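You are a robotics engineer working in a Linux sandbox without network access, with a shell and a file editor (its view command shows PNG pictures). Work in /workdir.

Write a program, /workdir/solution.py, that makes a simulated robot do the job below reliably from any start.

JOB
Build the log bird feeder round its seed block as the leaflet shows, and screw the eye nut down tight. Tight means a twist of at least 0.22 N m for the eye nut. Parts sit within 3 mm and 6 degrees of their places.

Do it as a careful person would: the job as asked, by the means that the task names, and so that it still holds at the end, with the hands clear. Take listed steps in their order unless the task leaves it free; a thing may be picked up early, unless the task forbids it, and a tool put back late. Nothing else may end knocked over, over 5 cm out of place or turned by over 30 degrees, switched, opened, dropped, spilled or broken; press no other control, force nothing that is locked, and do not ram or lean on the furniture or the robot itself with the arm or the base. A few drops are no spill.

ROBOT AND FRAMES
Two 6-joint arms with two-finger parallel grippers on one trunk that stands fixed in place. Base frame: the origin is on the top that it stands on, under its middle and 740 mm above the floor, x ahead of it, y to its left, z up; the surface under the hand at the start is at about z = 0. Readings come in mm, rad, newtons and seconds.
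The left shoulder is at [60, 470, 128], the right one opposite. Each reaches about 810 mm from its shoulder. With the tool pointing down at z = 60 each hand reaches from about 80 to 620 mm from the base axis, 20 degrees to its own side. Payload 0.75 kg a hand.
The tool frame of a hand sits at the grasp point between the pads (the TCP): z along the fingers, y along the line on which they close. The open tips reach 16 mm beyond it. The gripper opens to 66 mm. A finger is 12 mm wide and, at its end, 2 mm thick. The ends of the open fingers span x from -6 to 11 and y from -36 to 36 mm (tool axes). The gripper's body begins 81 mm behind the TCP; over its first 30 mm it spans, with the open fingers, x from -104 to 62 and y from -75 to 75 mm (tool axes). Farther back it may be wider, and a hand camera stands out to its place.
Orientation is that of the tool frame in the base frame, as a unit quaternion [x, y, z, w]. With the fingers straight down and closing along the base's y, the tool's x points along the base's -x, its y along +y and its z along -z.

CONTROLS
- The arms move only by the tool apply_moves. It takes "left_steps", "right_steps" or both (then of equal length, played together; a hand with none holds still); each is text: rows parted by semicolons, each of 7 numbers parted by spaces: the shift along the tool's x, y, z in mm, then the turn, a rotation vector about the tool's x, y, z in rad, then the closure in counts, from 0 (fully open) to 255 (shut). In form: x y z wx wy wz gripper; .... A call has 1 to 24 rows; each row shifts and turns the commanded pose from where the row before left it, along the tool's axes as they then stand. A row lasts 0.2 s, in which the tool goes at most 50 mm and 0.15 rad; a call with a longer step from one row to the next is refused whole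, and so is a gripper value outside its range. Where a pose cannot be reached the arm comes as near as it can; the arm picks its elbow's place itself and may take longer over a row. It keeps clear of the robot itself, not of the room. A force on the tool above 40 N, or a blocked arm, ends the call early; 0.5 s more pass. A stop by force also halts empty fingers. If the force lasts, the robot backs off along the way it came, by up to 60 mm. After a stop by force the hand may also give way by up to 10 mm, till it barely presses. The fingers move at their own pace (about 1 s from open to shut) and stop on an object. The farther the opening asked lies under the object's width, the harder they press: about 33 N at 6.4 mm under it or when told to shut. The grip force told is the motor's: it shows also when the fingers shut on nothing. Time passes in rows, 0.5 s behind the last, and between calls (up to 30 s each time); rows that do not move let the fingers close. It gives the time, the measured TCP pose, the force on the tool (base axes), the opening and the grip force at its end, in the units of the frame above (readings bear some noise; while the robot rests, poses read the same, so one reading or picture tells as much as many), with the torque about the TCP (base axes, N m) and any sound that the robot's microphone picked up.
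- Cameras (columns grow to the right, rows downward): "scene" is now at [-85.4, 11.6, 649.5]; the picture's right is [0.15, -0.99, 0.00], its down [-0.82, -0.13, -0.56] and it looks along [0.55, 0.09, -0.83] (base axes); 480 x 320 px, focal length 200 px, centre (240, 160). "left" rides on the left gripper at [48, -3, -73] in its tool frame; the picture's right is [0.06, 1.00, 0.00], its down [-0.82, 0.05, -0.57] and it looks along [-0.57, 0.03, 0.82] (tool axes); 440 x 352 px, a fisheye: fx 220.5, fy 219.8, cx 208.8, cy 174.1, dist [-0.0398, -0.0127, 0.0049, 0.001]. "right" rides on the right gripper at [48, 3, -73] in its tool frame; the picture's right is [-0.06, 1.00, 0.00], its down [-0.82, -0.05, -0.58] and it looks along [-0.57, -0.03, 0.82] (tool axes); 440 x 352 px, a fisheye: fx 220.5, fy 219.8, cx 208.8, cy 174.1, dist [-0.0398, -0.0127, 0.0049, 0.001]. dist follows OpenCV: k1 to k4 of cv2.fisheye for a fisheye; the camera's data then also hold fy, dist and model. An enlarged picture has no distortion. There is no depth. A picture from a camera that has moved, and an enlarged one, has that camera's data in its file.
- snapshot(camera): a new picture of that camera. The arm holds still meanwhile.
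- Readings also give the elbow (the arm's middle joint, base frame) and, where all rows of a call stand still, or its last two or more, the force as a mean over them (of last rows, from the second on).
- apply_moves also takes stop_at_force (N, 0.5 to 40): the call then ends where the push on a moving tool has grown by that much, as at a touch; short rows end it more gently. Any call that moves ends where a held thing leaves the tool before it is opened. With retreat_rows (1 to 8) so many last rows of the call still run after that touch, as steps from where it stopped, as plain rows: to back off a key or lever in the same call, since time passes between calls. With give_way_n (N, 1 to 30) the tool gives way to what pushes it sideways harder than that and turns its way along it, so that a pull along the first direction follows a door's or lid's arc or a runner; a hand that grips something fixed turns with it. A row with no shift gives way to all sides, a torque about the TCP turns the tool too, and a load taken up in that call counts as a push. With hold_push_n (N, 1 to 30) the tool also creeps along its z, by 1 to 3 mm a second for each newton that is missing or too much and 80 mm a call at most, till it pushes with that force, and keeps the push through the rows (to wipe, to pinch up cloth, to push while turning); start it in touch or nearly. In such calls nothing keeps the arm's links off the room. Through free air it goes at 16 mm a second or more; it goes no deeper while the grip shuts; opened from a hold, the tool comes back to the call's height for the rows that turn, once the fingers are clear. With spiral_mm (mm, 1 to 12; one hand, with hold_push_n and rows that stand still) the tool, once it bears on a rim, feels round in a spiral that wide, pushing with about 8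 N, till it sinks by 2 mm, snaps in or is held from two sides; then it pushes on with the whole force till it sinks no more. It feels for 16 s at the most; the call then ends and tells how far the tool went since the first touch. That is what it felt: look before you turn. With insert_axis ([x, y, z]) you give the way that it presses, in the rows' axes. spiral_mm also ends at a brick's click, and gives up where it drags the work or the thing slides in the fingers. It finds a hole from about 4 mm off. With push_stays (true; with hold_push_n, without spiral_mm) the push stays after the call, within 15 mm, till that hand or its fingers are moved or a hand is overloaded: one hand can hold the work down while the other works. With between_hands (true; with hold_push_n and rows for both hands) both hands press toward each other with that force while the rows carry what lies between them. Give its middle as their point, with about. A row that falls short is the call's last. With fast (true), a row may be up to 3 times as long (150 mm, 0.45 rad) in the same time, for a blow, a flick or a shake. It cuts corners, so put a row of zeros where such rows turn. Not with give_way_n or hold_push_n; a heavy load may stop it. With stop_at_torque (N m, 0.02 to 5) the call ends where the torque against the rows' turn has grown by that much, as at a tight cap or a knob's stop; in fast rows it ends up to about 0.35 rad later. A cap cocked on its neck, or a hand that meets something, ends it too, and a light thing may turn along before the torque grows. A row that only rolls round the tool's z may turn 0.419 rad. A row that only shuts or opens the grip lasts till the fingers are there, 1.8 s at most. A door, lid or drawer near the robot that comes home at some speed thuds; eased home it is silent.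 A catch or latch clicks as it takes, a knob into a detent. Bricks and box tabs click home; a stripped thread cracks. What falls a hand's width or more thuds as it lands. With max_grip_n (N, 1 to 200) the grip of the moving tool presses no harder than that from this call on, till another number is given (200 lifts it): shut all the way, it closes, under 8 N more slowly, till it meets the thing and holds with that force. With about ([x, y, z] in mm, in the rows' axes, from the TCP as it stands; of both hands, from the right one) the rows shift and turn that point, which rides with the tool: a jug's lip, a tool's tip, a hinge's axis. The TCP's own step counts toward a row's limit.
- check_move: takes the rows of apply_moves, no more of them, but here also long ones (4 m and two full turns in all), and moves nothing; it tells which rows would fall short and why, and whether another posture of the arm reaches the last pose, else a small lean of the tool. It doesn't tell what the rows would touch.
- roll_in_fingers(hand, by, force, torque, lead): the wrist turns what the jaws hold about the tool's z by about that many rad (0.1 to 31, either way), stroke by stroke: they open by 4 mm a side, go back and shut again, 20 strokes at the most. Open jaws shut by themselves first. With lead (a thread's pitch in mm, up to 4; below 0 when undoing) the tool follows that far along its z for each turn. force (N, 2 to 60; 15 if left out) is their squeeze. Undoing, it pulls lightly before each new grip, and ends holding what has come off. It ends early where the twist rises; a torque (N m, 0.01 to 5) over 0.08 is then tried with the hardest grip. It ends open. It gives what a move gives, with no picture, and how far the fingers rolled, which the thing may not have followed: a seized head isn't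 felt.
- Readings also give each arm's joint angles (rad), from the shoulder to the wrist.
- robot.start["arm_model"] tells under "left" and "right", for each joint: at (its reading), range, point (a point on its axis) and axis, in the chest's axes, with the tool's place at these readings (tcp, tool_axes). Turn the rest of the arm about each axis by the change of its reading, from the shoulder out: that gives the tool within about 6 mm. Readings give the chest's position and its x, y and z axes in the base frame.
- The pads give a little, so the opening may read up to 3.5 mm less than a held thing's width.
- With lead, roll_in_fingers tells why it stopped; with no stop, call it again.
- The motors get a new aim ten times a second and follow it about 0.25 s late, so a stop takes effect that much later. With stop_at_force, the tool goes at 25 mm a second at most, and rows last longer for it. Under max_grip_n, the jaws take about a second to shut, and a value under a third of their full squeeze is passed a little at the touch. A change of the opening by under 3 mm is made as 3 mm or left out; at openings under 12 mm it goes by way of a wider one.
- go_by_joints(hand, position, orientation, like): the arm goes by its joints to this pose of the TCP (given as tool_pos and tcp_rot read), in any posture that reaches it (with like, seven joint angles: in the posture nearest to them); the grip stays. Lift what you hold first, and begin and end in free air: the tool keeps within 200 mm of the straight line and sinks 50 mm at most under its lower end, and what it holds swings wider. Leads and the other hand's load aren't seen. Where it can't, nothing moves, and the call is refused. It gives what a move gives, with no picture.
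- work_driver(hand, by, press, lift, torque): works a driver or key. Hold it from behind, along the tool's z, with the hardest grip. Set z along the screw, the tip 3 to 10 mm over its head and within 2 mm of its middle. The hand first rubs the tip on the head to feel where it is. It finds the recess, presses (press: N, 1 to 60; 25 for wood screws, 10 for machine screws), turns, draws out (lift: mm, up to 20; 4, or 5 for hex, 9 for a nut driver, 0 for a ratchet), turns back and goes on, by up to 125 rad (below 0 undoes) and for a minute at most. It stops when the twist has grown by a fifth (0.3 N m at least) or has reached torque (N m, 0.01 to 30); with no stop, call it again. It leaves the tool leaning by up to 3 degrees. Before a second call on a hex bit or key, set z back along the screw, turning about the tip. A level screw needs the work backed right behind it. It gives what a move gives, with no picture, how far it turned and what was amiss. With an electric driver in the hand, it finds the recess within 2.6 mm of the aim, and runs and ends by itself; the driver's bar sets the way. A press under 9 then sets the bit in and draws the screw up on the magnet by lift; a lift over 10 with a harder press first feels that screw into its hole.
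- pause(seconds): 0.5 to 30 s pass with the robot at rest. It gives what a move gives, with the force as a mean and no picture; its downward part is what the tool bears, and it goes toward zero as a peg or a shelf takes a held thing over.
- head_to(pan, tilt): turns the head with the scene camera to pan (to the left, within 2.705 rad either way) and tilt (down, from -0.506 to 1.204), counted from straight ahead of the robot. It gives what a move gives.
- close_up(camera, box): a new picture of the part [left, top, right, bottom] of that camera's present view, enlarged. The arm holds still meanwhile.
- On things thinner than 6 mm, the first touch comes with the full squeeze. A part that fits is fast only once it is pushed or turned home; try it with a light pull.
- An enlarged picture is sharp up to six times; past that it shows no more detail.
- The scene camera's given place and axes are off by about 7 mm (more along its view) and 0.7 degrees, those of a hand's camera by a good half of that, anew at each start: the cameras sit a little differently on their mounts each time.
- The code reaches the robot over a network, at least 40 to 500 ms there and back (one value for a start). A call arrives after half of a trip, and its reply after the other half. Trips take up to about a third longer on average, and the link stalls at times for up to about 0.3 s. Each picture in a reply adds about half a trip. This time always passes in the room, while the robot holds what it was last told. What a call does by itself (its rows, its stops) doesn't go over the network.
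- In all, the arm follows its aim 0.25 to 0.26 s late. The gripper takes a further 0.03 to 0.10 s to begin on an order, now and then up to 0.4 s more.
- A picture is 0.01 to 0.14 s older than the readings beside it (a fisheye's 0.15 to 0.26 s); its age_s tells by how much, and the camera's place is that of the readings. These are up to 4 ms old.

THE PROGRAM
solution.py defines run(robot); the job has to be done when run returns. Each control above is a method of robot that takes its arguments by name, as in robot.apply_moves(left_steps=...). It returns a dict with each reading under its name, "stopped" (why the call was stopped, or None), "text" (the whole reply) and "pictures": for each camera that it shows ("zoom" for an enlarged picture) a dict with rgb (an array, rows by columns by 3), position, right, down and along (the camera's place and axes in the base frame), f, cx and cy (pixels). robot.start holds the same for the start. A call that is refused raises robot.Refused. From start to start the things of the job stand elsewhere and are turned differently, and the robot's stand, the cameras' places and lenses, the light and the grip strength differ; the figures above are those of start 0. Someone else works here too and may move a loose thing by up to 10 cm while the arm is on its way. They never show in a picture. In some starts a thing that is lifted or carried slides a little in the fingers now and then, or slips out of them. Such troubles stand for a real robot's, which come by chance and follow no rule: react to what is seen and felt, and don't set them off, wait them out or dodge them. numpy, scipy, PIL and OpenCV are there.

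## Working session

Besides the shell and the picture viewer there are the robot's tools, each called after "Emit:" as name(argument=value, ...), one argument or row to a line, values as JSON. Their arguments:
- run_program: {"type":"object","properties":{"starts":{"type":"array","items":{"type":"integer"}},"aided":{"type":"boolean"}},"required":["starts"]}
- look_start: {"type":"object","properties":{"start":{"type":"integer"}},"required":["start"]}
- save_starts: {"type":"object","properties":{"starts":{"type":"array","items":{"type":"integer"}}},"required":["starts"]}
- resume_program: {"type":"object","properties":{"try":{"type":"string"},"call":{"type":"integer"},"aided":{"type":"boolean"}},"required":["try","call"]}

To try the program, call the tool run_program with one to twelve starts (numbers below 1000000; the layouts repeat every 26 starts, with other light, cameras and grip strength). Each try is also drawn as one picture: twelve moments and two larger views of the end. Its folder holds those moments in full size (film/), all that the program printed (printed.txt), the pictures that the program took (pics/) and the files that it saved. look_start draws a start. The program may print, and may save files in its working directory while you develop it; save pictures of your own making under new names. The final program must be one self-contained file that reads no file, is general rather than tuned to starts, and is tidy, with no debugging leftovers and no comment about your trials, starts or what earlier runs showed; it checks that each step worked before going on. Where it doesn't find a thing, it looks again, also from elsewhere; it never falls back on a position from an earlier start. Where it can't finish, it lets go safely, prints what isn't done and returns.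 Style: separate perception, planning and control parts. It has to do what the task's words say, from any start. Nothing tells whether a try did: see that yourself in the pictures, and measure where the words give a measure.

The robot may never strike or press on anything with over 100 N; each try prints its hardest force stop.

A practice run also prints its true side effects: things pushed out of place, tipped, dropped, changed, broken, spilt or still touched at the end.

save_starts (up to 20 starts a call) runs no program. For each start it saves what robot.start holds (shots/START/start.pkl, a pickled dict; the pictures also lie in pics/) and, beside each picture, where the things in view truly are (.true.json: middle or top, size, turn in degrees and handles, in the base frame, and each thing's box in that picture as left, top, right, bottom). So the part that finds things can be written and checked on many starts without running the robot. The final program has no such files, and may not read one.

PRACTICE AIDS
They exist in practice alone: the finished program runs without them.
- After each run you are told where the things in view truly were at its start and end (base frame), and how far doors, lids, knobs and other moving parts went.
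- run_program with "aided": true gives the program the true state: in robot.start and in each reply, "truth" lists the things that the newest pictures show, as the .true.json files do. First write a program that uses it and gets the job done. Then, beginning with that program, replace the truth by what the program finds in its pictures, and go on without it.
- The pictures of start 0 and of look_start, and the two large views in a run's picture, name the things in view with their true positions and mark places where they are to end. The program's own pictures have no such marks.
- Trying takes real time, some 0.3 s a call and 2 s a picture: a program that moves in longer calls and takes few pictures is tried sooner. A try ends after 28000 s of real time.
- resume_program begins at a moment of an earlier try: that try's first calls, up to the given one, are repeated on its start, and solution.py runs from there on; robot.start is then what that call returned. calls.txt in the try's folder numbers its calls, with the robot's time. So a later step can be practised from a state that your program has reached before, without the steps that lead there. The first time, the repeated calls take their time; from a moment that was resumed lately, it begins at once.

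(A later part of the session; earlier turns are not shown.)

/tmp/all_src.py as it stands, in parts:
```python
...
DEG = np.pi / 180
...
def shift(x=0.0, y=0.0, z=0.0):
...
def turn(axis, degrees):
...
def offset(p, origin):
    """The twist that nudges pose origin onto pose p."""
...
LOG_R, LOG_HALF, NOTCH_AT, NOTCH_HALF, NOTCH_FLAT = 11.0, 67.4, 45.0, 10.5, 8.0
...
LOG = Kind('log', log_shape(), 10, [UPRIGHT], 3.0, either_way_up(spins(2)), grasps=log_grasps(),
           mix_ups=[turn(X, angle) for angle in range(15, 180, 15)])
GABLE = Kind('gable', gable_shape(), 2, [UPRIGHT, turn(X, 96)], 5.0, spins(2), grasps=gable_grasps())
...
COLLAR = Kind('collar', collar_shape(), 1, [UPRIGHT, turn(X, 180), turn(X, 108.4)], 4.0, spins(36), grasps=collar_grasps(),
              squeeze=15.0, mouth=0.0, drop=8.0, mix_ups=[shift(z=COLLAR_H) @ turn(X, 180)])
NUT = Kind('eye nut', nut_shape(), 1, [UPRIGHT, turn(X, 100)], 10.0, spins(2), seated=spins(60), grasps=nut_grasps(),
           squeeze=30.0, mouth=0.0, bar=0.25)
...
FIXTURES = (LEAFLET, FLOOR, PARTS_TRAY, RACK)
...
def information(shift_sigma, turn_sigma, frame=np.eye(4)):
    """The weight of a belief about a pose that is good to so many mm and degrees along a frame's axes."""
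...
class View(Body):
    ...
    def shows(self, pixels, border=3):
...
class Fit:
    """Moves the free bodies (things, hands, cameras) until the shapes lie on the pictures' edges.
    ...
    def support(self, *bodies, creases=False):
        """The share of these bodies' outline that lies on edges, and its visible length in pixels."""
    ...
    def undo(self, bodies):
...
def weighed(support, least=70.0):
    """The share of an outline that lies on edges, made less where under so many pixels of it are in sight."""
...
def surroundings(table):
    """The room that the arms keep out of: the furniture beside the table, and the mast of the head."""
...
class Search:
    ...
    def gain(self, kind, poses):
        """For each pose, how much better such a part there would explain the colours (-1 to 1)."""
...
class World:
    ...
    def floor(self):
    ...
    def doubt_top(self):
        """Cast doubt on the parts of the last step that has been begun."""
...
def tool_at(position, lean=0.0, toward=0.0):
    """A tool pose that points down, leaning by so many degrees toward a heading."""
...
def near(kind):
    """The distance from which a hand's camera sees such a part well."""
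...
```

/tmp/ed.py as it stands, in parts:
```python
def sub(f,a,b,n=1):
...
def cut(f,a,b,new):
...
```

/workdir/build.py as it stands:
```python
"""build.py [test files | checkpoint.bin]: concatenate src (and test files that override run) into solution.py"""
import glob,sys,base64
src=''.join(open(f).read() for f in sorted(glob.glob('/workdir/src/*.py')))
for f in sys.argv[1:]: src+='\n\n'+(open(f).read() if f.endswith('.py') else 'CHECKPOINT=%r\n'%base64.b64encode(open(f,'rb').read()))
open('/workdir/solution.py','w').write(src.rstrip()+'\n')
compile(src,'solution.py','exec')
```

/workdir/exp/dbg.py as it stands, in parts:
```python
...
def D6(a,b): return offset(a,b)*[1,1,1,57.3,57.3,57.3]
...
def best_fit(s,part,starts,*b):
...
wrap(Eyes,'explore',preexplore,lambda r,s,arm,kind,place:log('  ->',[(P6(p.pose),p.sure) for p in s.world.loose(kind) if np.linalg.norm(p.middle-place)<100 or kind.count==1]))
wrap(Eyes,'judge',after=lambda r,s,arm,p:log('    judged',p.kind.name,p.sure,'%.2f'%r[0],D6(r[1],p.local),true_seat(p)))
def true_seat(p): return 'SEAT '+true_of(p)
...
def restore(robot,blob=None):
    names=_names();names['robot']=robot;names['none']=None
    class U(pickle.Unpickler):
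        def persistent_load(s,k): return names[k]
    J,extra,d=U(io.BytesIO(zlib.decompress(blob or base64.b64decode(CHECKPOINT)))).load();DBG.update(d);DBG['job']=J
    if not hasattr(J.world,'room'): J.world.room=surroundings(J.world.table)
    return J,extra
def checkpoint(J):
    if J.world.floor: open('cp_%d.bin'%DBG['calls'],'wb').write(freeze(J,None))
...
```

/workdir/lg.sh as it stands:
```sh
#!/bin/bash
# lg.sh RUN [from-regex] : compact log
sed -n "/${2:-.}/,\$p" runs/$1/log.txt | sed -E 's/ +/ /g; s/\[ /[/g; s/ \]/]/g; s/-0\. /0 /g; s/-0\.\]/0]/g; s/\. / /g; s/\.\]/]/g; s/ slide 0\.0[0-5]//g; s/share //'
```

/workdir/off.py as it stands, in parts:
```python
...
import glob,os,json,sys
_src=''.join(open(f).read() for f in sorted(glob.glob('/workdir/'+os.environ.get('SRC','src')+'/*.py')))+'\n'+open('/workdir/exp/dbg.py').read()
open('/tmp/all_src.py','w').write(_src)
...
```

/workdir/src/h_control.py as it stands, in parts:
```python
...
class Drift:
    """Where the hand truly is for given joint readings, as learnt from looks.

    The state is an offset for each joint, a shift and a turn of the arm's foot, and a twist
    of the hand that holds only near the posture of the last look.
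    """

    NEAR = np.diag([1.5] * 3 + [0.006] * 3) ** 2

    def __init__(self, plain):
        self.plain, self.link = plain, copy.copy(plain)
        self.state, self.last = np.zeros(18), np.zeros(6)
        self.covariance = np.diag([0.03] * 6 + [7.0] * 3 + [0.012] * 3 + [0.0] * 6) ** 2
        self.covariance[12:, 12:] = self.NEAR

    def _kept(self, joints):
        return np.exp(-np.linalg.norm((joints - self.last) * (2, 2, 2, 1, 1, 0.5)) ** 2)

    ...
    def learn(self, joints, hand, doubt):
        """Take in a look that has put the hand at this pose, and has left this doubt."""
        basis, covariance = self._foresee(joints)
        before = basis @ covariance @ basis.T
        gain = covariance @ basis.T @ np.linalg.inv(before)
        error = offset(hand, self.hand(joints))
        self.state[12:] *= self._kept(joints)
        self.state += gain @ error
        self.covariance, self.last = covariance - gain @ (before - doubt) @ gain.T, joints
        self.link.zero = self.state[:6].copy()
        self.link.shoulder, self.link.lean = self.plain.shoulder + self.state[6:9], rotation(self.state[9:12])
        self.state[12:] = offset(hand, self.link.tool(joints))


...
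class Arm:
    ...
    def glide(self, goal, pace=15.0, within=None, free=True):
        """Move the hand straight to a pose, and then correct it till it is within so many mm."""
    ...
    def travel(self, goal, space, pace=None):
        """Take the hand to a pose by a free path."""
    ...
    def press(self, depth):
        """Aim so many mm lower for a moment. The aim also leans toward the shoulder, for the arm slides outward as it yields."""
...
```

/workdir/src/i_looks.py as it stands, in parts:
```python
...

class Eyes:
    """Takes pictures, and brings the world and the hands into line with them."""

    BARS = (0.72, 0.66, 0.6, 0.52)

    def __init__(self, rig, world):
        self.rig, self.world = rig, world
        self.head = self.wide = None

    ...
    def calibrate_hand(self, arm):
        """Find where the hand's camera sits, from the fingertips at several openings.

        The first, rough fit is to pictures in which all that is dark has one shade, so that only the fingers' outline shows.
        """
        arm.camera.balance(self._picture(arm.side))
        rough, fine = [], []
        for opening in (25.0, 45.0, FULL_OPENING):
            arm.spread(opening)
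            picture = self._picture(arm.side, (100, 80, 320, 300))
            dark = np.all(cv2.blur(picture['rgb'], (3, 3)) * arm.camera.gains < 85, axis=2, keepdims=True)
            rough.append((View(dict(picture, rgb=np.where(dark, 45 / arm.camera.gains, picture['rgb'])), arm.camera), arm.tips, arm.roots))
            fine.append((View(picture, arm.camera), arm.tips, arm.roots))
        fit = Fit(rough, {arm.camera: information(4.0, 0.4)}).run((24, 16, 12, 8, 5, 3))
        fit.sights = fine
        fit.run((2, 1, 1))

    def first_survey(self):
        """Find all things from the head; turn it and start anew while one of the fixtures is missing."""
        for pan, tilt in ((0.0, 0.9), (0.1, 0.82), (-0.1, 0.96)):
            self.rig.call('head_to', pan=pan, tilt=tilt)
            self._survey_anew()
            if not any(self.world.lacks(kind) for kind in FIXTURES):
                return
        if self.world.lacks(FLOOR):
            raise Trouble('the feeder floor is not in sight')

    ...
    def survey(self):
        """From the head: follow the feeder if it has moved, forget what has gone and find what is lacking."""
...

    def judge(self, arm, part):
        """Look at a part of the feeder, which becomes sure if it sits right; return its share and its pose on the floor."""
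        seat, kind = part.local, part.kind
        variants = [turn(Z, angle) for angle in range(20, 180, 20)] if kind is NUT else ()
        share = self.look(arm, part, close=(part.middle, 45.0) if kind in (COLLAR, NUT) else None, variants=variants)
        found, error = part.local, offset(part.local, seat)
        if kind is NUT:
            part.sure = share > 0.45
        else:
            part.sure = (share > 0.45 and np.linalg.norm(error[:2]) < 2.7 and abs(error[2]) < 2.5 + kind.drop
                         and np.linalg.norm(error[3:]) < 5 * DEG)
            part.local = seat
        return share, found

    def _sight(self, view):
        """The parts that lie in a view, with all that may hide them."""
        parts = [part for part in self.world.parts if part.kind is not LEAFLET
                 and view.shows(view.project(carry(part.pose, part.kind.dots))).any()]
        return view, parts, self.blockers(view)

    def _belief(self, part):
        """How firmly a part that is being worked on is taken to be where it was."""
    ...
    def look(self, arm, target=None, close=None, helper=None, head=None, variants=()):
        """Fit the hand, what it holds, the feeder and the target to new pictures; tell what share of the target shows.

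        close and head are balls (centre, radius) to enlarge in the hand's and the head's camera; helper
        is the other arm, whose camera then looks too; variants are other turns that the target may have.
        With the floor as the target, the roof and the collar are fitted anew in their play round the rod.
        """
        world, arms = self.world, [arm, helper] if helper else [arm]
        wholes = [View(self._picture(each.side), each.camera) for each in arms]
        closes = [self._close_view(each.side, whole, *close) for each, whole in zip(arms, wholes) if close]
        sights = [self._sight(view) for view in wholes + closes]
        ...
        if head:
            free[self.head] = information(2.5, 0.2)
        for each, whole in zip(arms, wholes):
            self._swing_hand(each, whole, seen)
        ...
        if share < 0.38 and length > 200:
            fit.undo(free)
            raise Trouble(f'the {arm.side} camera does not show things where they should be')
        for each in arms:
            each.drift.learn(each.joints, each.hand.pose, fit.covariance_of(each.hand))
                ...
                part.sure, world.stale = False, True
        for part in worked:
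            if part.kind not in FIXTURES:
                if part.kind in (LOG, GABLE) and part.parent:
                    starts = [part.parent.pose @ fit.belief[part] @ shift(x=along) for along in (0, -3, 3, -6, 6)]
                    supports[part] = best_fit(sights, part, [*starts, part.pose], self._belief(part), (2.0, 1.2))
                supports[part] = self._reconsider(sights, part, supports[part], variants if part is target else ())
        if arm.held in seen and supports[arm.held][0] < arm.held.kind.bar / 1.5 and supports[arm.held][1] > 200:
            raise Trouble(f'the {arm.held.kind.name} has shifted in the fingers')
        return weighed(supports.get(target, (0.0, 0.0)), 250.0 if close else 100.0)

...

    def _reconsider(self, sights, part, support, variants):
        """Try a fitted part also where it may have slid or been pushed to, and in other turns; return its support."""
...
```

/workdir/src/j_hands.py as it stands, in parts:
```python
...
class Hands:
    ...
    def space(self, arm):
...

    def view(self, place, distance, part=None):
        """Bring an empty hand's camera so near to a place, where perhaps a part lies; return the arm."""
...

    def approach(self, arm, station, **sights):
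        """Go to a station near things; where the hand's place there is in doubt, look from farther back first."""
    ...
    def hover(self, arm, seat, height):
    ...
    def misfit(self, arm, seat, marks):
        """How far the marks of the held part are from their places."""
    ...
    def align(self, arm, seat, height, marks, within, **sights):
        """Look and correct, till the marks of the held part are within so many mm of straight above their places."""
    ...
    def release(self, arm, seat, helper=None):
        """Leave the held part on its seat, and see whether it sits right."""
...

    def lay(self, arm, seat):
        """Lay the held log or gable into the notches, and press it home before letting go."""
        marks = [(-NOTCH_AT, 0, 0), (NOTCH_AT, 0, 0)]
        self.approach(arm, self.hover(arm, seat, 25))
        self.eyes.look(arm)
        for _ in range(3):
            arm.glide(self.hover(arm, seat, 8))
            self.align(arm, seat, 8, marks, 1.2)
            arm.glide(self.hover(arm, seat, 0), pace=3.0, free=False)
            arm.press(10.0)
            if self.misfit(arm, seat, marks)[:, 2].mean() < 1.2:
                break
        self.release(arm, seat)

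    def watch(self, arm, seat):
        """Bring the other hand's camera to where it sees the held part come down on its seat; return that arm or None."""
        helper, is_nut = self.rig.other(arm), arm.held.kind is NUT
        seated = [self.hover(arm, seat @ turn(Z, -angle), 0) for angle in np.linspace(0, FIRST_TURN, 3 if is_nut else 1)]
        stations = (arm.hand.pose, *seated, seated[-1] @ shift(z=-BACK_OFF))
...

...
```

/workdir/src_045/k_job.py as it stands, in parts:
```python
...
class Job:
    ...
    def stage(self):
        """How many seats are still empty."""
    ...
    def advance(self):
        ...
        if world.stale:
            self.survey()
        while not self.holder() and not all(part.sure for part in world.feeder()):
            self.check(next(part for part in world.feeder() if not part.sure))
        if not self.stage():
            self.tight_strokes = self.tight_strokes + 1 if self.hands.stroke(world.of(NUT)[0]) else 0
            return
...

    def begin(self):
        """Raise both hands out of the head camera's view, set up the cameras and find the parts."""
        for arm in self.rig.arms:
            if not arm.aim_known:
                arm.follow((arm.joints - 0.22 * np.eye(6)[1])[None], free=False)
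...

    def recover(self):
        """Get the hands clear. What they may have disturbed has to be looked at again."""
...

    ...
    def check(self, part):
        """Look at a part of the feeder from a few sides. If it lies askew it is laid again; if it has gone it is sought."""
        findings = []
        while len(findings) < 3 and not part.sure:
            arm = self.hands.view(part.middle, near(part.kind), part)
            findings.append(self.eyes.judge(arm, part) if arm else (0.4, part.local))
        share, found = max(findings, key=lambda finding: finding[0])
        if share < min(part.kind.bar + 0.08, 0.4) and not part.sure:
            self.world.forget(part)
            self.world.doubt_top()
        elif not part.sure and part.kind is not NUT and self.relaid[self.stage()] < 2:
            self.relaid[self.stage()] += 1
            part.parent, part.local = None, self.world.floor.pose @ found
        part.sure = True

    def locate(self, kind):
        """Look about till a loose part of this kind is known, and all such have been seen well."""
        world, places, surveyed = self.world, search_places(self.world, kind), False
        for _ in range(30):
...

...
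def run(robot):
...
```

View /workdir/m.png

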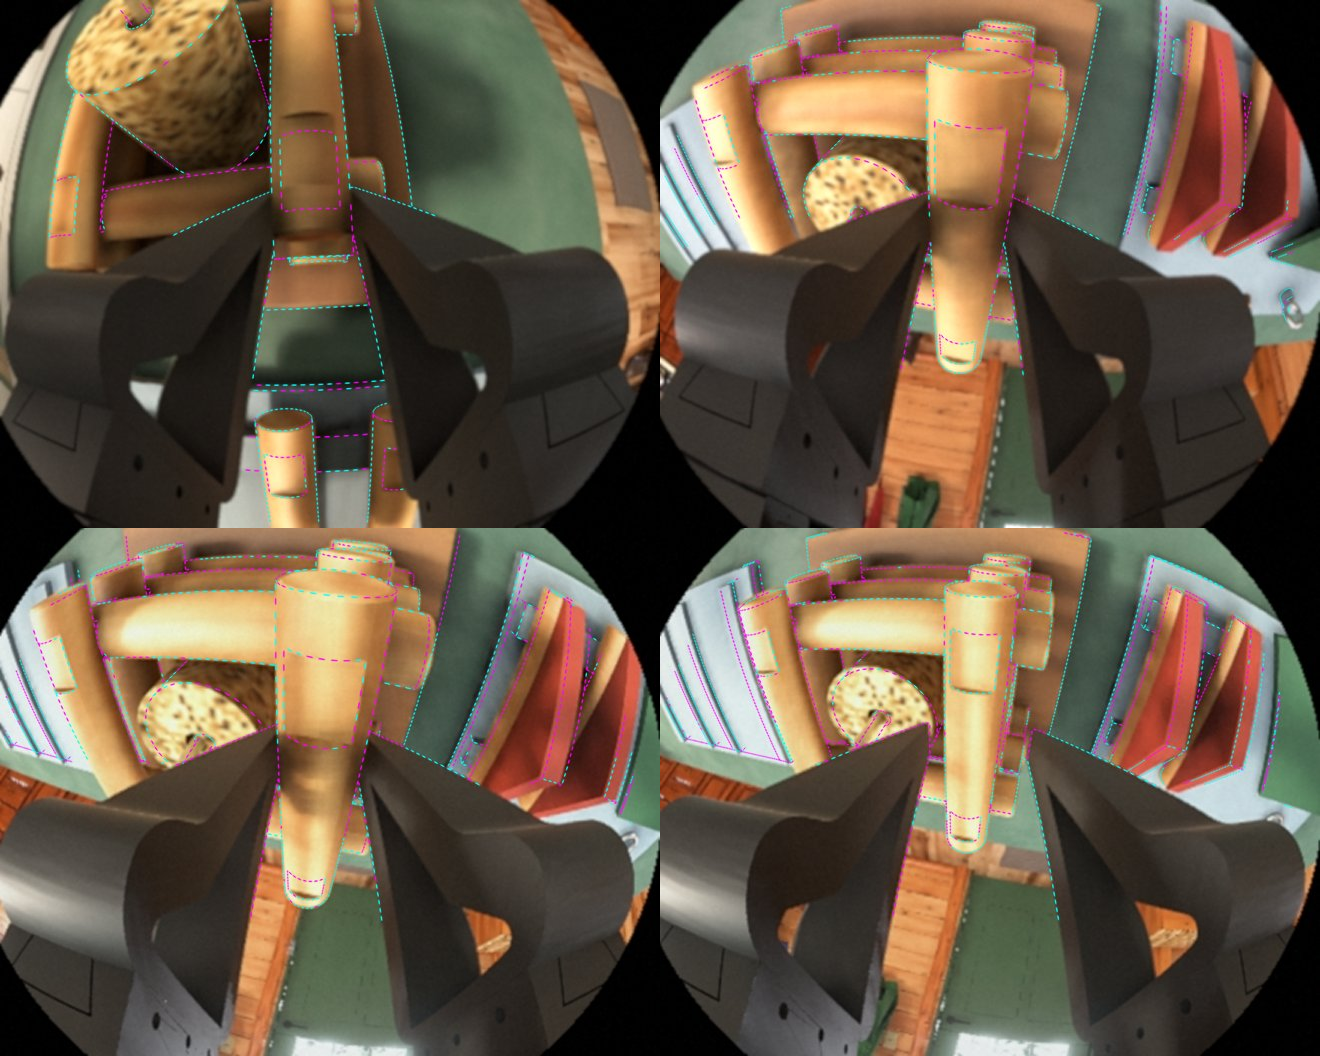

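```bash
cd /workdir; ./lg.sh 045_start123 'L113 ' | grep -v -E "misfit align" | cut -c1-190 | head -90
```

```text
 L113 c526 l 0.53/2799 0.75/783 hand [-0.6 0.9 0 -0.1 -0.1 -0.1] tgt [0.8 -0.4 3.1 -0.3 -1.2 0.1] fl [1.9 1.5 0.2] Terr [2.7 4.3 0.6] yaw -2 tilt 2/2
 judged gable False 0.75 [-1.8 1.5 3.1 -1.1 0.5 -0.1] SEAT Terr [4.2 6.2 -2.5] yaw -2 tilt 0/2
CP 526 stage 4 try 3 t 922 real 1284
check gable
 L114 c529 l 0.57/3437 0.67/648 hand [0.4 1 1.1 -0.1 -0.2 0.1] tgt [-2.3 -1.1 3.5 -1 0.6 -0.4] fl [1.6 4 -1.4] Terr [0.5 2.3 1] yaw -1 tilt 1/2
 judged gable False 0.67 [-3.4 4.7 3.5 0.7 0.9 1] SEAT Terr [4.4 6.1 -2.4] yaw -2 tilt 0/2
 L115 c532 l 0.58/3469 0.64/664 hand [0 0.5 0 0.1 0 0] tgt [-4.4 -4.3 3.9 -1.3 1.9 0.6] fl [0.6 0.5 -0.4] Terr [0.1 2 1.4] yaw -1 tilt 2/2
 judged gable False 0.64 [-3.6 5.6 3.9 2.1 0.9 1] SEAT Terr [4.4 6.1 -2.4] yaw -2 tilt 0/2
 L116 c536 r 0.67/3577 0.65/424 hand [0.1 -0.1 -0.4 0 0 0] tgt [-4.2 -4.3 1.4 1 -1.5 2] fl [-0.1 0.7 0.3] Terr [-0.2 0.5 -1.1] yaw -0 tilt 2/2
 judged gable False 0.65 [-4.5 4.9 1.4 -1.7 -0.7 1.6] SEAT Terr [4.4 6.1 -2.4] yaw -2 tilt 0/2
take gable cost 0.9 left [464.6 122.2 26.2 0.4 0.4 -0.1] [456.3 122.2 55.7 0.5 -41.6 179.9] w 12.0
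 L117 c541 l 0.66/2531 0.91/804 hand [-0.5 -0.4 0.2 0 0.1 -0.3] tgt [-0.1 0.2 0.2 0 -0.1 0] fl [0.3 -0.1 0.1] Terr [1.1 0.2 -1.1] yaw -0 tilt 0/0
 L118 c543 l 0.64/2680 0.89/770 hand [0.1 0.8 -0.6 0.2 0 0.1] tgt [-0.2 -0.2 0.4 0.3 0 -0.1] fl [0.4 -0.4 0.2] Terr [1 0.4 -0.7] yaw -1 tilt 0/0
 grip left 11.2 17.6
 !! 550 apply_moves stopped in row 6 (left hand): the held thing left the tool; the commanded pose is now the measured one | 
PRINT c550 Trouble: a part has slipped from the left hand
CP 550 stage 4 try 4 t 972 real 1337
survey c 554
rack[512,-295,0,-179,0,0] | loor[467,-25,1,100,0,0] | flet[312,-141,0,-7,0,0] | roof[413,336,83,-112,0,3] | tray[508,253,0,0,0,0] | llar?[593,232,20,-127,0,-180] | nut?[591,360,28,-82,-3,108
explore gable [497 159.4 27.3] left [470.5 166.9 92.6 159.9 13.7 179.7]
 L119 c564 l 0.84/3572 0.89/957 hand [1.2 0.2 -0.8 -0.1 0.1 -0.1] tgt [0.7 0.7 0.3 -1.2 0.3 0] fl [0.1 0.8 0.1] Terr [0.9 -0.1 -0.9] yaw 0 tilt 97/97
 -> [(array([495.4, 140.8, 29.6, 173.1, -0.2, 97.2]), np.True_)]
take gable cost 13.0 left [495.4 140.8 29.6 173.1 -0.2 97.2] [501.2 161.2 40.1 173.1 -0.2 -172.8] w 60.0
 L120 c567 l 0.85/1601 0.99/484 hand [0.3 0.5 0.2 0 0 0] tgt [-0.4 0 0.3 1.3 0.2 -0.1] fl [0.7 0.2 -0.1] Terr [-0.5 -0.1 -0.2] yaw 0 tilt 96/97
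 grip left 60.3 19.7
hand-over [393.9 128.4 151.6 -72.2 -46.9 75.2] cost 6.6 w 12.0
 L121 c573 l 0.65/1858 0.88/597 hand [0.9 1.5 0.9 0 0.1 0.3] held [-0.4 0.7 0 -0.1 -0.7 -0.4] fl [-3.6 -1.7 0.4] Terr [5.9 3.2 2.3] yaw 0 tilt 80/81
 L122 c578 r 0.71/3287 0.86/1202 hand [-0.2 1 1.6 0 0.1 -0.1] tgt [-0.1 -1 -0.6 0.3 -0.4 0.5] fl [3.2 0.9 -0.5] Terr [1.4 1.1 1.1] yaw 1 tilt 81/81
 L123 c581 r 0.72/3290 0.89/1246 hand [0.4 0 -0.1 0 0 0] tgt [-0.1 0 0.5 0 -0.1 0.1] fl [0.1 0 0] Terr [1.2 1.2 1.5] yaw 1 tilt 81/81
 grip right 11.2 18.7
 L124 c590 r 0.72/1940 0.78/714 hand [0.3 1.6 1.7 -0.2 -0.2 0] held [-1.4 -0.7 0.9 0.1 -2.1 0.3] fl [-0.8 -1.8 0.4] Terr [0.9 3.5 2.4] yaw -1 tilt 3/2
 L125 c592 r 0.66/2160 0.76/721 hand [-0.5 -0.2 -0.3 0 0.1 0] held [-0.1 -0.1 0 0.1 -0.1 0] fl [0.8 0.6 -0.1] Terr [0.6 2.5 1.5] yaw -0 tilt 1/0
 L126 c597 r 0.69/2106 0.72/720 hand [-0.1 0 0 -0.1 0.1 0.1] held [0 0 0.1 0 0.1 0.1] fl [0.4 1.2 -0.6] Terr [0.5 0.8 2.3] yaw 1 tilt 0/1
 L127 c601 r 0.72/2078 0.76/720 hand [-0.1 0.3 0.4 0 0 0] held [0 0 0 0 0 0] fl [0.1 -0.2 -0.4] Terr [0.1 0.7 1.4] yaw 1 tilt 0/1
 misfit lay [[1.3, 3.1, 6.1], [1.0, 3.1, 4.4]]
 L128 c606 r 0.72/2085 0.77/715 hand [0.3 -0.3 -0.2 0 0 0] held [-0.4 -0.1 -0.4 0.2 -1.1 0] fl [0 0.7 0] Terr [-0.7 0 1.3] yaw 0 tilt 1/1
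 misfit lay [[1.2, 3.3, 5.4], [0.4, 3.2, 3.3]]
 L129 c611 r 0.72/2076 0.76/708 hand [0.1 -0.2 -0.1 0 -0.1 0] held [-0.2 0 -0.4 0 -1 -0.2] fl [0.2 -0.3 -0.1] Terr [-0.1 -0.3 0.4] yaw 1 tilt 1/1
 misfit lay [[2.0, 2.3, 4.3], [1.3, 2.2, 2.5]]
 !! 616 apply_moves None | heard: thud
 L130 c617 r 0.56/2596 0.20/717 hand [-0.4 -0.2 -0.6 0 -0.1 0] tgt [2.4 -2.7 -0.4 -0.5 -1.5 1.6] fl [-0.3 0.5 0.3] Terr [-85.4 -13.2 -3.5] yaw 0 tilt 2/2 slide 0.12[3 -23.9 0 0 0 12] BEST [0
 judged gable False 0.21 [-3.3 -2 -0.5 -1.5 0.8 1.3] SEAT Terr [-87.4 -10.4 -3] yaw -1 tilt 0/2
CP 617 stage 3 try 1 t 1081 real 1507
check gable
 L131 c620 r 0.63/2854 0.19/373 hand [-0.1 -0.3 -0.4 0.1 0 -0.1] tgt [-25.2 -30.2 -1 1.9 -5.1 -21.3] fl [-0.7 -0.8 0.2] Terr [26.4 -12.3 115.8] yaw -10 tilt 6/69 slide 0.25[-21 -24.1 0 0 0 -
 judged gable False 0.35 [-24.8 29 -0.8 -5.3 -0.9 -21.5] SEAT Terr [-87.4 -10.7 -3] yaw -1 tilt 0/2
 L132 c623 r 0.59/2890 0.25/393 hand [0.3 -0.1 0.5 0.1 -0.1 0] tgt [-5.1 0.3 -0.8 0 -0.4 -2.4] fl [0.1 -0.1 -0.1] Terr [-92.7 -10.2 -3.8] yaw -3 tilt 1/2 slide 0.12[-21 -24.2 0 0 0 -36] BEST
 judged gable False 0.26 [1.1 5 -0.8 -0.4 0 -2.3] SEAT Terr [-87.4 -10.5 -3] yaw -1 tilt 0/2
 L133 c626 r 0.64/2733 0.32/412 hand [-0.6 0.2 0.3 0 0 0] tgt [-2.1 -0.9 0.3 -0.3 2.6 1.1] fl [0.2 0.1 -0.1] Terr [-89 -11.2 -2.7] yaw 0 tilt 2/2 slide 0.08[-24 -14.8 0 0 0 -18] BEST [-0.2 -
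 judged gable False 0.32 [-0.6 2.6 0.3 2.6 -0.1 1.2] SEAT Terr [-87.4 -10.3 -3] yaw -1 tilt 0/2
check gable
 L134 c630 l 0.57/3165 0.63/521 hand [0.2 0.8 0.1 -0.5 0 0.1] tgt [-1 -1.9 4.6 -0.2 -0.5 1] fl [-0.2 0.1 0.4] Terr [0.5 1.9 2.1] yaw -0 tilt 1/2
 judged gable False 0.63 [-2 1 4.6 -0.5 0.3 0.7] SEAT Terr [1.4 4.1 -2.5] yaw -1 tilt 0/2
 L135 c633 l 0.60/3247 0.72/654 hand [0 0.6 0 -0.1 0 0] tgt [-0.6 -2.4 3.1 -1.3 -0.8 0.8] fl [0.2 -0.2 0.1] Terr [0.5 2.3 0.6] yaw -0 tilt 2/2
 judged gable False 0.72 [-2 1 3.1 -0.5 1.4 0.7] SEAT Terr [1.4 4.1 -2.5] yaw -1 tilt 0/2
 L136 c637 r 0.69/3516 0.57/442 hand [-1 0.4 0.8 0 -0.4 0] tgt [-2.2 -3 2.3 -0.2 0.2 0.5] fl [-0.7 0.7 -0.2] Terr [-0.2 0.6 -0.1] yaw -0 tilt 0/2
 judged gable False 0.57 [-3.2 2.2 2.4 0.1 0.1 0.7] SEAT Terr [1.4 4.1 -2.5] yaw -1 tilt 0/2
survey c 638
rack[512,-295,0,-179,0,0] | loor[467,-25,1,100,0,0] | flet[312,-141,0,-7,0,0] | roof[413,336,83,-112,0,3] | tray[508,253,0,0,0,0] | llar?[593,232,20,-127,0,-180] | nut?[591,360,28,-82,-3,108
explore gable [361.3 -48.5 27.2] right [342.9 -67.4 148.9 -140.1 -1.1 179.9]
 L137 c648 r 0.66/5215 0.97/919 hand [0.3 0.5 1.3 -0.1 0.4 0] tgt [6.8 -1.5 -9.1 -1.9 -8.7 0.5] fl [0.6 0.6 -0.1] Terr [-1.9 0 2.7] yaw -0 tilt 75/69
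 -> [(array([348.7, -49.5, 15.9, 88.2, 3.9, 74.7]), np.True_)]
make room gable
PRINT c648 Trouble: no hand can take the gable
CP 648 stage 4 try 5 t 1140 real 1571
survey c 649
rack[512,-295,0,-179,0,0] | loor[467,-25,1,100,0,0] | flet[312,-141,0,-7,0,0] | roof[413,336,83,-112,0,3] | tray[508,253,0,0,0,0] | llar?[593,232,20,-127,0,-180] | nut?[591,360,28,-82,-3,108
check gable
 L138 c658 r 0.71/3558 0.68/449 hand [-1.4 0.5 0.5 0 -0.2 0] tgt [-1.4 -3.3 2.3 0.1 -0.6 0.6] fl [0 0.6 -0.1] Terr [-0.4 0.3 -0.1] yaw -0 tilt 1/2
 judged gable False 0.68 [-3.4 2.2 2.4 -0.7 0 0.7] SEAT Terr [1.4 4.1 -2.5] yaw -1 tilt 0/2
 L139 c661 r 0.71/3540 0.68/439 hand [0.2 -0.5 0 -0.1 0 -0.1] tgt [-1.9 -3.5 2.2 0 -0.5 0.8] fl [-0.3 0.1 0.1] Terr [-0.4 0.3 -0.2] yaw -0 tilt 1/2
 judged gable False 0.68 [-3.4 2.2 2.3 -0.5 0.1 0.6] SEAT Terr [1.4 4.1 -2.5] yaw -1 tilt 0/2
 L140 c664 r 0.68/3523 0.57/461 hand [-0.2 0.2 0.2 0 0 0] tgt [-1.5 -3.7 2 0.2 -0.9 0.6] fl [0.2 -0.2 -0.1] Terr [-0.7 0.6 -0.4] yaw -0 tilt 1/2
 judged gable False 0.57 [-3.1 2.3 2.1 -1 0 0.7] SEAT Terr [1.4 4.1 -2.5] yaw -1 tilt 0/2
explore gable [367.6 -49.7 21] right [352.2 -139.7 120.6 -100.3 30.2 179.6]
 L141 c669 r 0.67/5369 0.96/841 hand [-0.2 -0.1 1.4 -0.1 0.2 0] tgt [0.6 -1.7 -2.2 2.9 -4 1] fl [0.3 0.1 0.2] Terr [-1.6 -1.4 1.7] yaw 0 tilt 71/69
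 -> [(array([349.3, -51.2, 13.7, 89 , 0.9, 70.8]), np.True_)]
make room gable
PRINT c669 Trouble: no hand can take the gable
CP 669 stage 4 try 6 t 1171 real 1601
survey c 670
rack[512,-295,0,-179,0,0] | loor[467,-25,1,100,0,0] | flet[312,-141,0,-7,0,0] | roof[413,336,83,-112,0,3] | tray[508,253,0,0,0,0] | llar?[593,232,20,-127,0,-180] | nut?[591,360,28,-82,-3,108
explore gable [367.7 -51.4 20.2] right [354 -139.4 110.2 -100.4 29.4 179.2]
 L142 c680 r 0.67/5359 0.96/830 hand [-0.5 -0.3 -1.1 -0.1 0.1 -0.1] tgt [0.1 0.3 -0.5 0.3 -0.2 0] fl [0.5 0.7 0] Terr [-1.6 -1.3 1.3] yaw 0 tilt 71/69
 -> [(array([349.4, -50.9, 13.3, 89 , 0.6, 70.5]), np.True_)]
make room gable
PRINT c680 Trouble: no hand can take the gable
CP 680 stage 4 try 7 t 1184 real 1615
survey c 681
rack[512,-295,0,-179,0,0] | loor[467,-25,1,100,0,0] | flet[312,-141,0,-7,0,0] | roof[413,336,83,-112,0,3] | tray[508,253,0,0,0,0] | llar?[593,232,20,-127,0,-180] | nut?[591,360,28,-82,-3,108
```

```bash
cd /workdir; cat > /tmp/e3.py <<'E'
import sys;sys.path.insert(0,'/tmp')
from ed import *
# reconsider, tidied
cut('i_looks.py','''        for part in worked:
            if part.kind not in FIXTURES:''','''        if arm.held in seen and''','''        for part in worked:
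            if part.kind in (LOG, GABLE) and part.parent:
                supports[part] = self._find_notches(sights, part, part.parent.pose @ fit.belief[part])
            if part.kind not in FIXTURES:
                supports[part] = self._reconsider(sights, part, supports[part], variants if part is target else ())
''')
sub('i_looks.py','''    def _reconsider(self,''','''    def _find_notches(self, sights, part, before):
        """A log's outline hardly shows where it is lengthwise: try it at several places along its former one."""
        starts = [before @ shift(x=along) for along in (0, -3, 3, -6, 6)]
        return best_fit(sights, part, [*starts, part.pose], self._belief(part), (2.0, 1.2))

    def _reconsider(self,''')
# look returns the share of all without a target
sub('i_looks.py','''        return weighed(supports.get(target, (0.0, 0.0)), 250.0 if close else 100.0)''',
'''        return weighed(supports.get(target, (0.0, 0.0)), 250.0 if close else 100.0) if target else share''')
sub('i_looks.py','''tell what share of the target shows.
''','''tell what share of it, or of all, shows.
''')
sub('i_looks.py','''            fit.undo(free)
            raise''','''            fit.undo(free)
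            arm.drift.misses += 1
            raise''')
# judge
cut('i_looks.py','''    def judge(self''','''    def _sight(''','''    def judge(self, arm, part):
        """Look at a part of the feeder, which becomes sure if it clearly sits right; return what was found."""
        seat, kind = part.local, part.kind
        variants = [turn(Z, angle) for angle in range(20, 180, 20)] if kind is NUT else ()
        share = self.look(arm, part, close=(part.middle, 45.0) if kind in (COLLAR, NUT) else None, variants=variants)
        found, askew = part.local, 0.0
        if kind is not NUT:
            error, part.local = offset(found, seat), seat
            askew = max(np.linalg.norm(error[:2]) / 2.7, abs(error[2]) / (2.5 + kind.drop), np.linalg.norm(error[3:]) / (5 * DEG))
        part.sure = share > 0.45 and askew < 0.85
        return Finding(share, askew, found)

''')
sub('i_looks.py','''class Eyes:''','''# The share of a part's outline that shows, how far off its seat it is (1: just too far), and its pose on the floor.
Finding = collections.namedtuple('Finding', 'share askew local')


class Eyes:''')
cut('k_job.py','''        findings = []
''','''    def locate''','''        findings = []
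        while len(findings) < 3 and not part.sure:
            arm = self.hands.view(part.middle, near(part.kind), part)
            findings.append(self.eyes.judge(arm, part) if arm else Finding(0.4, 0.0, part.local))
        if part.sure:
            return
        findings = sorted((each for each in findings if each.share >= min(part.kind.bar + 0.08, 0.4)), key=lambda each: each.askew)
        if not findings:
            self.world.forget(part)
            self.world.doubt_top()
        elif findings[len(findings) // 2].askew > 1 and self.relaid[self.stage()] < 3:
            self.relaid[self.stage()] += 1
            part.parent, part.local = None, self.world.floor.pose @ findings[len(findings) // 2].local
        part.sure = True

''')
# lay
cut('j_hands.py','''    def lay(self''','''    def watch(''','''    def lay(self, arm, seat):
        """Lay the held log or gable into the notches and press it home. While it stays high, try again a little along it."""
        part, marks = arm.held, [(-NOTCH_AT, 0, 0), (NOTCH_AT, 0, 0)]
        self.approach(arm, self.hover(arm, seat, 25))
        self.eyes.look(arm)
        for along in (0.0, 0.0, 3.0, -3.0, 0.0):
            aim = seat @ shift(x=along)
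            arm.glide(self.hover(arm, aim, 8))
            self.align(arm, aim, 8, marks, 1.2)
            arm.glide(self.hover(arm, aim, 0), pace=3.0, free=False)
            arm.press(10.0)
            home = self.misfit(arm, seat, marks)[:, 2].mean() < 1.2
            if home:
                break
        self.release(arm, seat)
        part.sure = part.sure and home

''')
# drift reset / orient
sub('h_control.py','''    of the hand that holds only near the posture of the last look.
''','''    of the hand that holds only near the posture of the last look. It is lost till it has been
    learnt from an overview, and again when looks fail one after another.
''')
cut('h_control.py','''        self.state, self.last = np.zeros(18), np.zeros(6)''','''    def _kept''','''        self.forget()

    def forget(self):
        self.link.zero, self.link.shoulder, self.link.lean = self.plain.zero, self.plain.shoulder, self.plain.lean
        self.state, self.last, self.misses = np.zeros(18), np.zeros(6), 2
        self.covariance = np.diag([0.03] * 6 + [7.0] * 3 + [0.012] * 3 + [0.0] * 6) ** 2
        self.covariance[12:, 12:] = self.NEAR

    @property
    def lost(self):
        return self.misses > 1

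''')
sub('h_control.py','''        self.covariance, self.last = covariance - gain @ (before - doubt) @ gain.T, joints
''','''        self.covariance, self.last, self.misses = covariance - gain @ (before - doubt) @ gain.T, joints, 0
''')
cut('k_job.py','''        for arm in self.rig.arms:
            side = np.sign''','''    def recover''','''
''')
sub('k_job.py','''            self.survey()
        while not''','''            self.survey()
        for arm in self.rig.arms:
            if arm.drift.lost:
                self.hands.orient(arm)
        while not''')
sub('j_hands.py','''    def view(self, place''','''    def orient(self, arm):
        """Learn anew where a hand truly is, from an overview; take another one unless it shows things clearly."""
        side = np.sign(arm.link.shoulder[1])
        for x, y, lean, toward in ((400, 300, -10, -30), (430, 260, 0, -55), (380, 330, -15, -10), (400, 300, -10, -30)):
            arm.drift.forget()
            arm.travel(tool_at((x, side * y, 230), lean, side * toward), self.space(arm))
            with contextlib.suppress(Trouble):
                if self.eyes.look(arm) > 0.68:
                    return

    def view(self, place''')
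cut('i_looks.py','''        fit = Fit(rough, {arm.camera''','''    def first_survey''','''        given, options = arm.camera.local, []
        for x, y in ((0, 0), (5, 0), (-5, 0), (0, 5), (0, -5)):
            arm.camera.local = given
            fit = Fit(rough, {arm.camera: information(4.0, 0.4)})
            arm.camera.local = shift(x, y) @ given
            share = fit.run((24, 16, 12, 8, 5, 3)).support(*(body for _, tips, _ in rough for body in tips))[0]
            options.append((share, arm.camera.local))
            if share > 0.7:
                break
        arm.camera.local, fit.sights = max(options, key=lambda option: option[0])[1], fine
        fit.run((2, 1, 1))

''')
sub('/workdir/exp/dbg.py',"'%.2f'%r[0],D6(r[1],p.local)","'%.2f %.2f'%r[:2],D6(r[2],p.local)")
sub('/workdir/exp/dbg.py',"    if not hasattr(J.world,'room'): J.world.room=surroundings(J.world.table)\n","    if not hasattr(J.world,'room'): J.world.room=surroundings(J.world.table)\n    for a in J.rig.arms: a.drift.__dict__.setdefault('misses',0)\n")
E
python3 /tmp/e3.py; cat t53.py; cat t44.py; cat mock.py; cat mockall.sh
```

```text
import sys;sys.path.insert(0,'/workdir')
from off import *
rng=np.random.default_rng(1)
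for run in sys.argv[1:]:
    s=run.split('start')[1];rb=Replay(run);st=pickle.load(open(f'/workdir/shots/{int(s)%26}/start.pkl','rb'));rb.start=st;DBG['calls']=0
    J=Job(rb);DBG['job']=J;out=[];last=[];_run=Fit.run
    def frun(f,s): _run(f,s);last.append(f.support(*[b for _,B,_ in f.sights for b in B])[0]);return f
    Fit.run=frun
    for arm in J.rig.arms:
        arm.follow((arm.joints - 0.22 * np.eye(6)[1])[None], free=False);arm.renew_aim(J.hands.rest_pose(arm))
        n=rb.n;J.eyes.calibrate_hand(arm);good=arm.camera.local;bad=[];r0=last[-2]
        for k in range(12):
            rb.n=n;e=rng.normal(size=6)*[5,5,6,.008,.008,.008];arm.camera.local=nudge(good,e);arm.camera.gains=np.ones(3);J.eyes.calibrate_hand(arm)
            if Body(arm.camera.local) and np.abs(View.project(View(rb.last if 0 else dict(rgb=np.zeros((4,4,3)),f=220,cx=0,cy=0),Camera(arm.camera.local)),np.array([[3,20,16],[3,-20,16.]]))-View.project(View(dict(rgb=np.zeros((4,4,3)),f=220,cx=0,cy=0),Camera(good)),np.array([[3,20,16],[3,-20,16.]]))).max()>1.0: bad.append((e[:3].round().tolist(),round(last[-2],2)))
        out.append('%.2f %s'%(r0,bad))
    Fit.run=_run;print(run,*out,flush=True)
"""first survey on recorded runs; caches the state before the nut search"""
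import sys;sys.path.insert(0,'/workdir')
from off import *
def first(run):
    s=run.split('start')[1];rb=Replay(run);st=pickle.load(open(f'/workdir/shots/{int(s)%26}/start.pkl','rb'));rb.start=st;DBG['calls']=0
    J=Job(rb);DBG['job']=J
    try: J.begin()
    except (KeyError,AssertionError,Trouble) as e: pass
    return J
if __name__=='__main__':
  for run in sys.argv[1:]:
    fs=Eyes.first_survey
    def stop(s): fs(s);raise KeyError
    Eyes.first_survey=stop;t0=time.time();J=first(run);Eyes.first_survey=fs;w=J.world
    tray=w.of(PARTS_TRAY)[0]
    print(run,'%.0fs'%(time.time()-t0),[(carry(inverse(tray.pose),p.middle).round(),p.pose[:3,2]) for p in w.of(NUT)],[k.name for k in KINDS if w.lacks(k)],flush=True)
    cv2.imwrite(f'/tmp/pano{run}.png',overlay(DBG['pano'],w.parts,J.eyes.blockers(DBG['pano']),1))
    open(f'/tmp/first{run}.bin','wb').write(freeze(J,DBG['pano']))
"""dry run of planning+control on true layouts with a perfect arm and no vision: mock.py LAYOUTS"""
import dev,traceback
from dev import *
from layouts import layout
class Robot:
    class Refused(Exception): pass
    def __init__(s,n):
        s.start=pickle.load(open(f'/workdir/shots/{n}/start.pkl','rb'))
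        s.link={h:Linkage(s.start['arm_model'][h],s.start['chest position']) for h in('left','right')}
        s.q={h:np.array(s.start[h+'_joint angles'])[Linkage.REAL] for h in s.link};s.op={h:66. for h in s.link}
        s.aim={h:s.link[h].tool(s.q[h]) for h in s.link};s.rows=0;s.calls=0
    def reply(s):
        r={'stopped':None};s.calls+=1
        for h in s.link:
            q=np.zeros(7);q[Linkage.REAL]=s.q[h];r[h+'_joint angles']=q;r[h+'_opening']=s.op[h];r[h+'_torque']=[0,0,0.4+(s.strokes>3)]
        return r
    strokes=0
    def go_by_joints(s,hand,position,orientation,like):
        s.aim[hand]=pose(position,Rotation.from_quat(orientation).as_matrix());s.q[hand]=s.link[hand].postures(s.aim[hand])[0];return s.reply()
    def apply_moves(s,max_grip_n=None,**k):
        (key,rows),=k.items();h=key.split('_')[0]
        for row in rows.split(';'):
            v=np.array(row.split(),float);s.aim[h]=s.aim[h]@pose(v[:3],rotation(v[3:6]));s.rows+=1
        s.q[h]=s.link[h].postures(s.aim[h])[0]
        s.op[h]=66*(1-v[6]/255) if v[6]<255 else s.width[h]-1.5
        return s.reply()
dev.Play.commands=lambda s,start,p:p
dev.Play.learn=lambda *a:None
dev.Play.sag=np.zeros(6)
def look(s,arm,target=None,**k):
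    arm.drift.covariance*=0.01;return 1.0
Eyes.look=look;Eyes.survey=lambda s:setattr(s.world,'stale',False)
_close=Hands.close_on
def close_on(s,grip,*a,**k): s.rig.robot.width[grip.arm.side]=grip.width;return _close(s,grip,*a,**k)
Hands.close_on=close_on
def explore(s,arm,kind,place):
    for p in s.world.loose(kind):
        if np.linalg.norm(p.middle-place)<30: p.sure=True
Eyes.explore=explore
_dip=Arm.dip
Arm.dip=lambda s,d:_dip(s,d if d>-13.9 or d<-14.1 else 0)
NOTE=[]
def note(cls,name,f):
    old=getattr(cls,name)
    def new(s,*a,**k):
        r=old(s,*a,**k);NOTE.append(f(r,s,*a));return r
    setattr(cls,name,new)
note(Hands,'hand_over',lambda r,s,a,p,g:'H'+g.arm.held.kind.name[:3])
note(Hands,'put_down',lambda *a:'PUT')
note(Hands,'watch',lambda r,s,*a:'watch(%s)'%(r and '%s slant %.0f az %.0f d %.0f'%(r.side[0],np.degrees(np.arccos(unit(r.camera.position-carry(s.world.floor.pose,130*Z))[2])),heading(r.camera.position-s.world.floor.position),np.linalg.norm(r.camera.position-carry(s.world.floor.pose,130*Z)))))
note(Hands,'view',lambda r,s,place,d,part=None:'v%s%.1f'%(part and part.kind.name[:1],np.linalg.norm(r.camera.position-place)/d) if r else 'NOVIEW')
_stroke=Hands.stroke
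def stroke(s,nut): s.rig.robot.strokes+=1;_stroke(s,nut);return s.rig.robot.strokes>4
Hands.stroke=stroke
def make(n):
    rb=Robot(n);rb.width={};J=Job(rb);w=J.world;w.parts=layout(n)
    w.table=Body(np.eye(4),Backdrop([Solid(block((100,-596,-2),(695,628,0)),MAT)],step=40.));w.room=surroundings(w.table)
    tray=w.of(PARTS_TRAY)[0]
    if w.lacks(COLLAR): w.parts.append(Part(COLLAR,tray.pose@shift(88,-60,TRAY_TOP)))
    if w.lacks(NUT): w.parts.append(Part(NUT,tray.pose@shift(88,20,TRAY_TOP)@turn(Z,n*50)@NUT.rests[1]))
    for p in w.of(LOG,GABLE,ROOF): p.sure=p.pose[2,2]>0.9 and p.position[2]>RAIL_TOP+5
    for arm in J.rig.arms: arm.renew_aim(J.hands.rest_pose(arm))
    return J
if __name__=='__main__':
  for n in map(int,sys.argv[1:]):
    t=time.time();J=make(n);NOTE.clear();dev.print=lambda x:NOTE.append('OK' if 'is built' in x else 'FAIL' if 'Not done' in x else '['+x[9:32]+'@%d]'%J.stage())
    try: J.work();J.finish()
    except Exception: traceback.print_exc()
    G=[(k,len(list(g))) for k,g in itertools.groupby(x for x in NOTE if not x.startswith(('v','watch(l','watch(r')))]
    print(n,' '.join(k+('*%d'%c)*(c>1) for k,c in G)[:150],'| cpu %.0f'%(time.time()-t),flush=True)
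export OMP_NUM_THREADS=1 OPENBLAS_NUM_THREADS=1; cd /workdir
(timeout 570 python3 mock.py $(seq 0 2 25) > /tmp/mA.txt 2>&1 & timeout 570 python3 mock.py $(seq 1 2 25) > /tmp/mB.txt 2>&1; wait); cat /tmp/mA.txt /tmp/mB.txt | sort -n
```

```bash
cd /workdir; sed -i 's/arm.drift.covariance\*=0.01;return 1.0/arm.drift.covariance*=0.01;arm.drift.misses=0;return 1.0/' mock.py; bash mockall.sh
```

```text
0 Hlog*2 Hgab OK | cpu 24
1 Hlog Heye OK | cpu 22
2 Hlog*2 Heye OK | cpu 24
3 Hlog*2 OK | cpu 24
4 Hlog*2 OK | cpu 22
5 Hlog*2 Hgab OK | cpu 24
6 Hlog*2 OK | cpu 21
7 Hroo OK | cpu 22
8 Hlog*3 Heye OK | cpu 24
9 Hroo Heye OK | cpu 22
10 Hlog*2 OK | cpu 23
11 Hlog*3 OK | cpu 24
12 Hlog OK | cpu 22
13 Hlog*2 OK | cpu 21
14 Hlog*2 OK | cpu 21
15 Hroo Heye OK | cpu 20
16 Hlog*2 OK | cpu 25
17 Hlog*2 OK | cpu 23
18 Hlog*2 OK | cpu 21
19 Hroo OK | cpu 20
20 Hlog OK | cpu 20
21 Hlog*2 Hgab OK | cpu 23
22 Hlog*2 OK | cpu 23
23 Hlog*3 OK | cpu 23
24 Hlog*2 Heye OK | cpu 25
25 Hlog*2 OK | cpu 23
```

```bash
cd /workdir; (QUIET=1 timeout 500 python3 t53.py 045_start114 045_start124 & QUIET=1 timeout 500 python3 t44.py 045_start114 045_start124 045_start123; wait); python3 build.py exp/dbg.py; rm -rf src_046; cp -r src src_046
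```

```text
045_start114 0.98 [] 0.94 []
045_start124 0.94 [] 0.89 []
045_start114 20s [(array([119.,  78.,  16.]), array([-0.9, -0.5, -0. ]))] []
045_start124 17s [] ['eye nut']
045_start123 15s [(array([ 64., 104.,  21.]), array([-0.9, -0.2, -0.3]))] []
```

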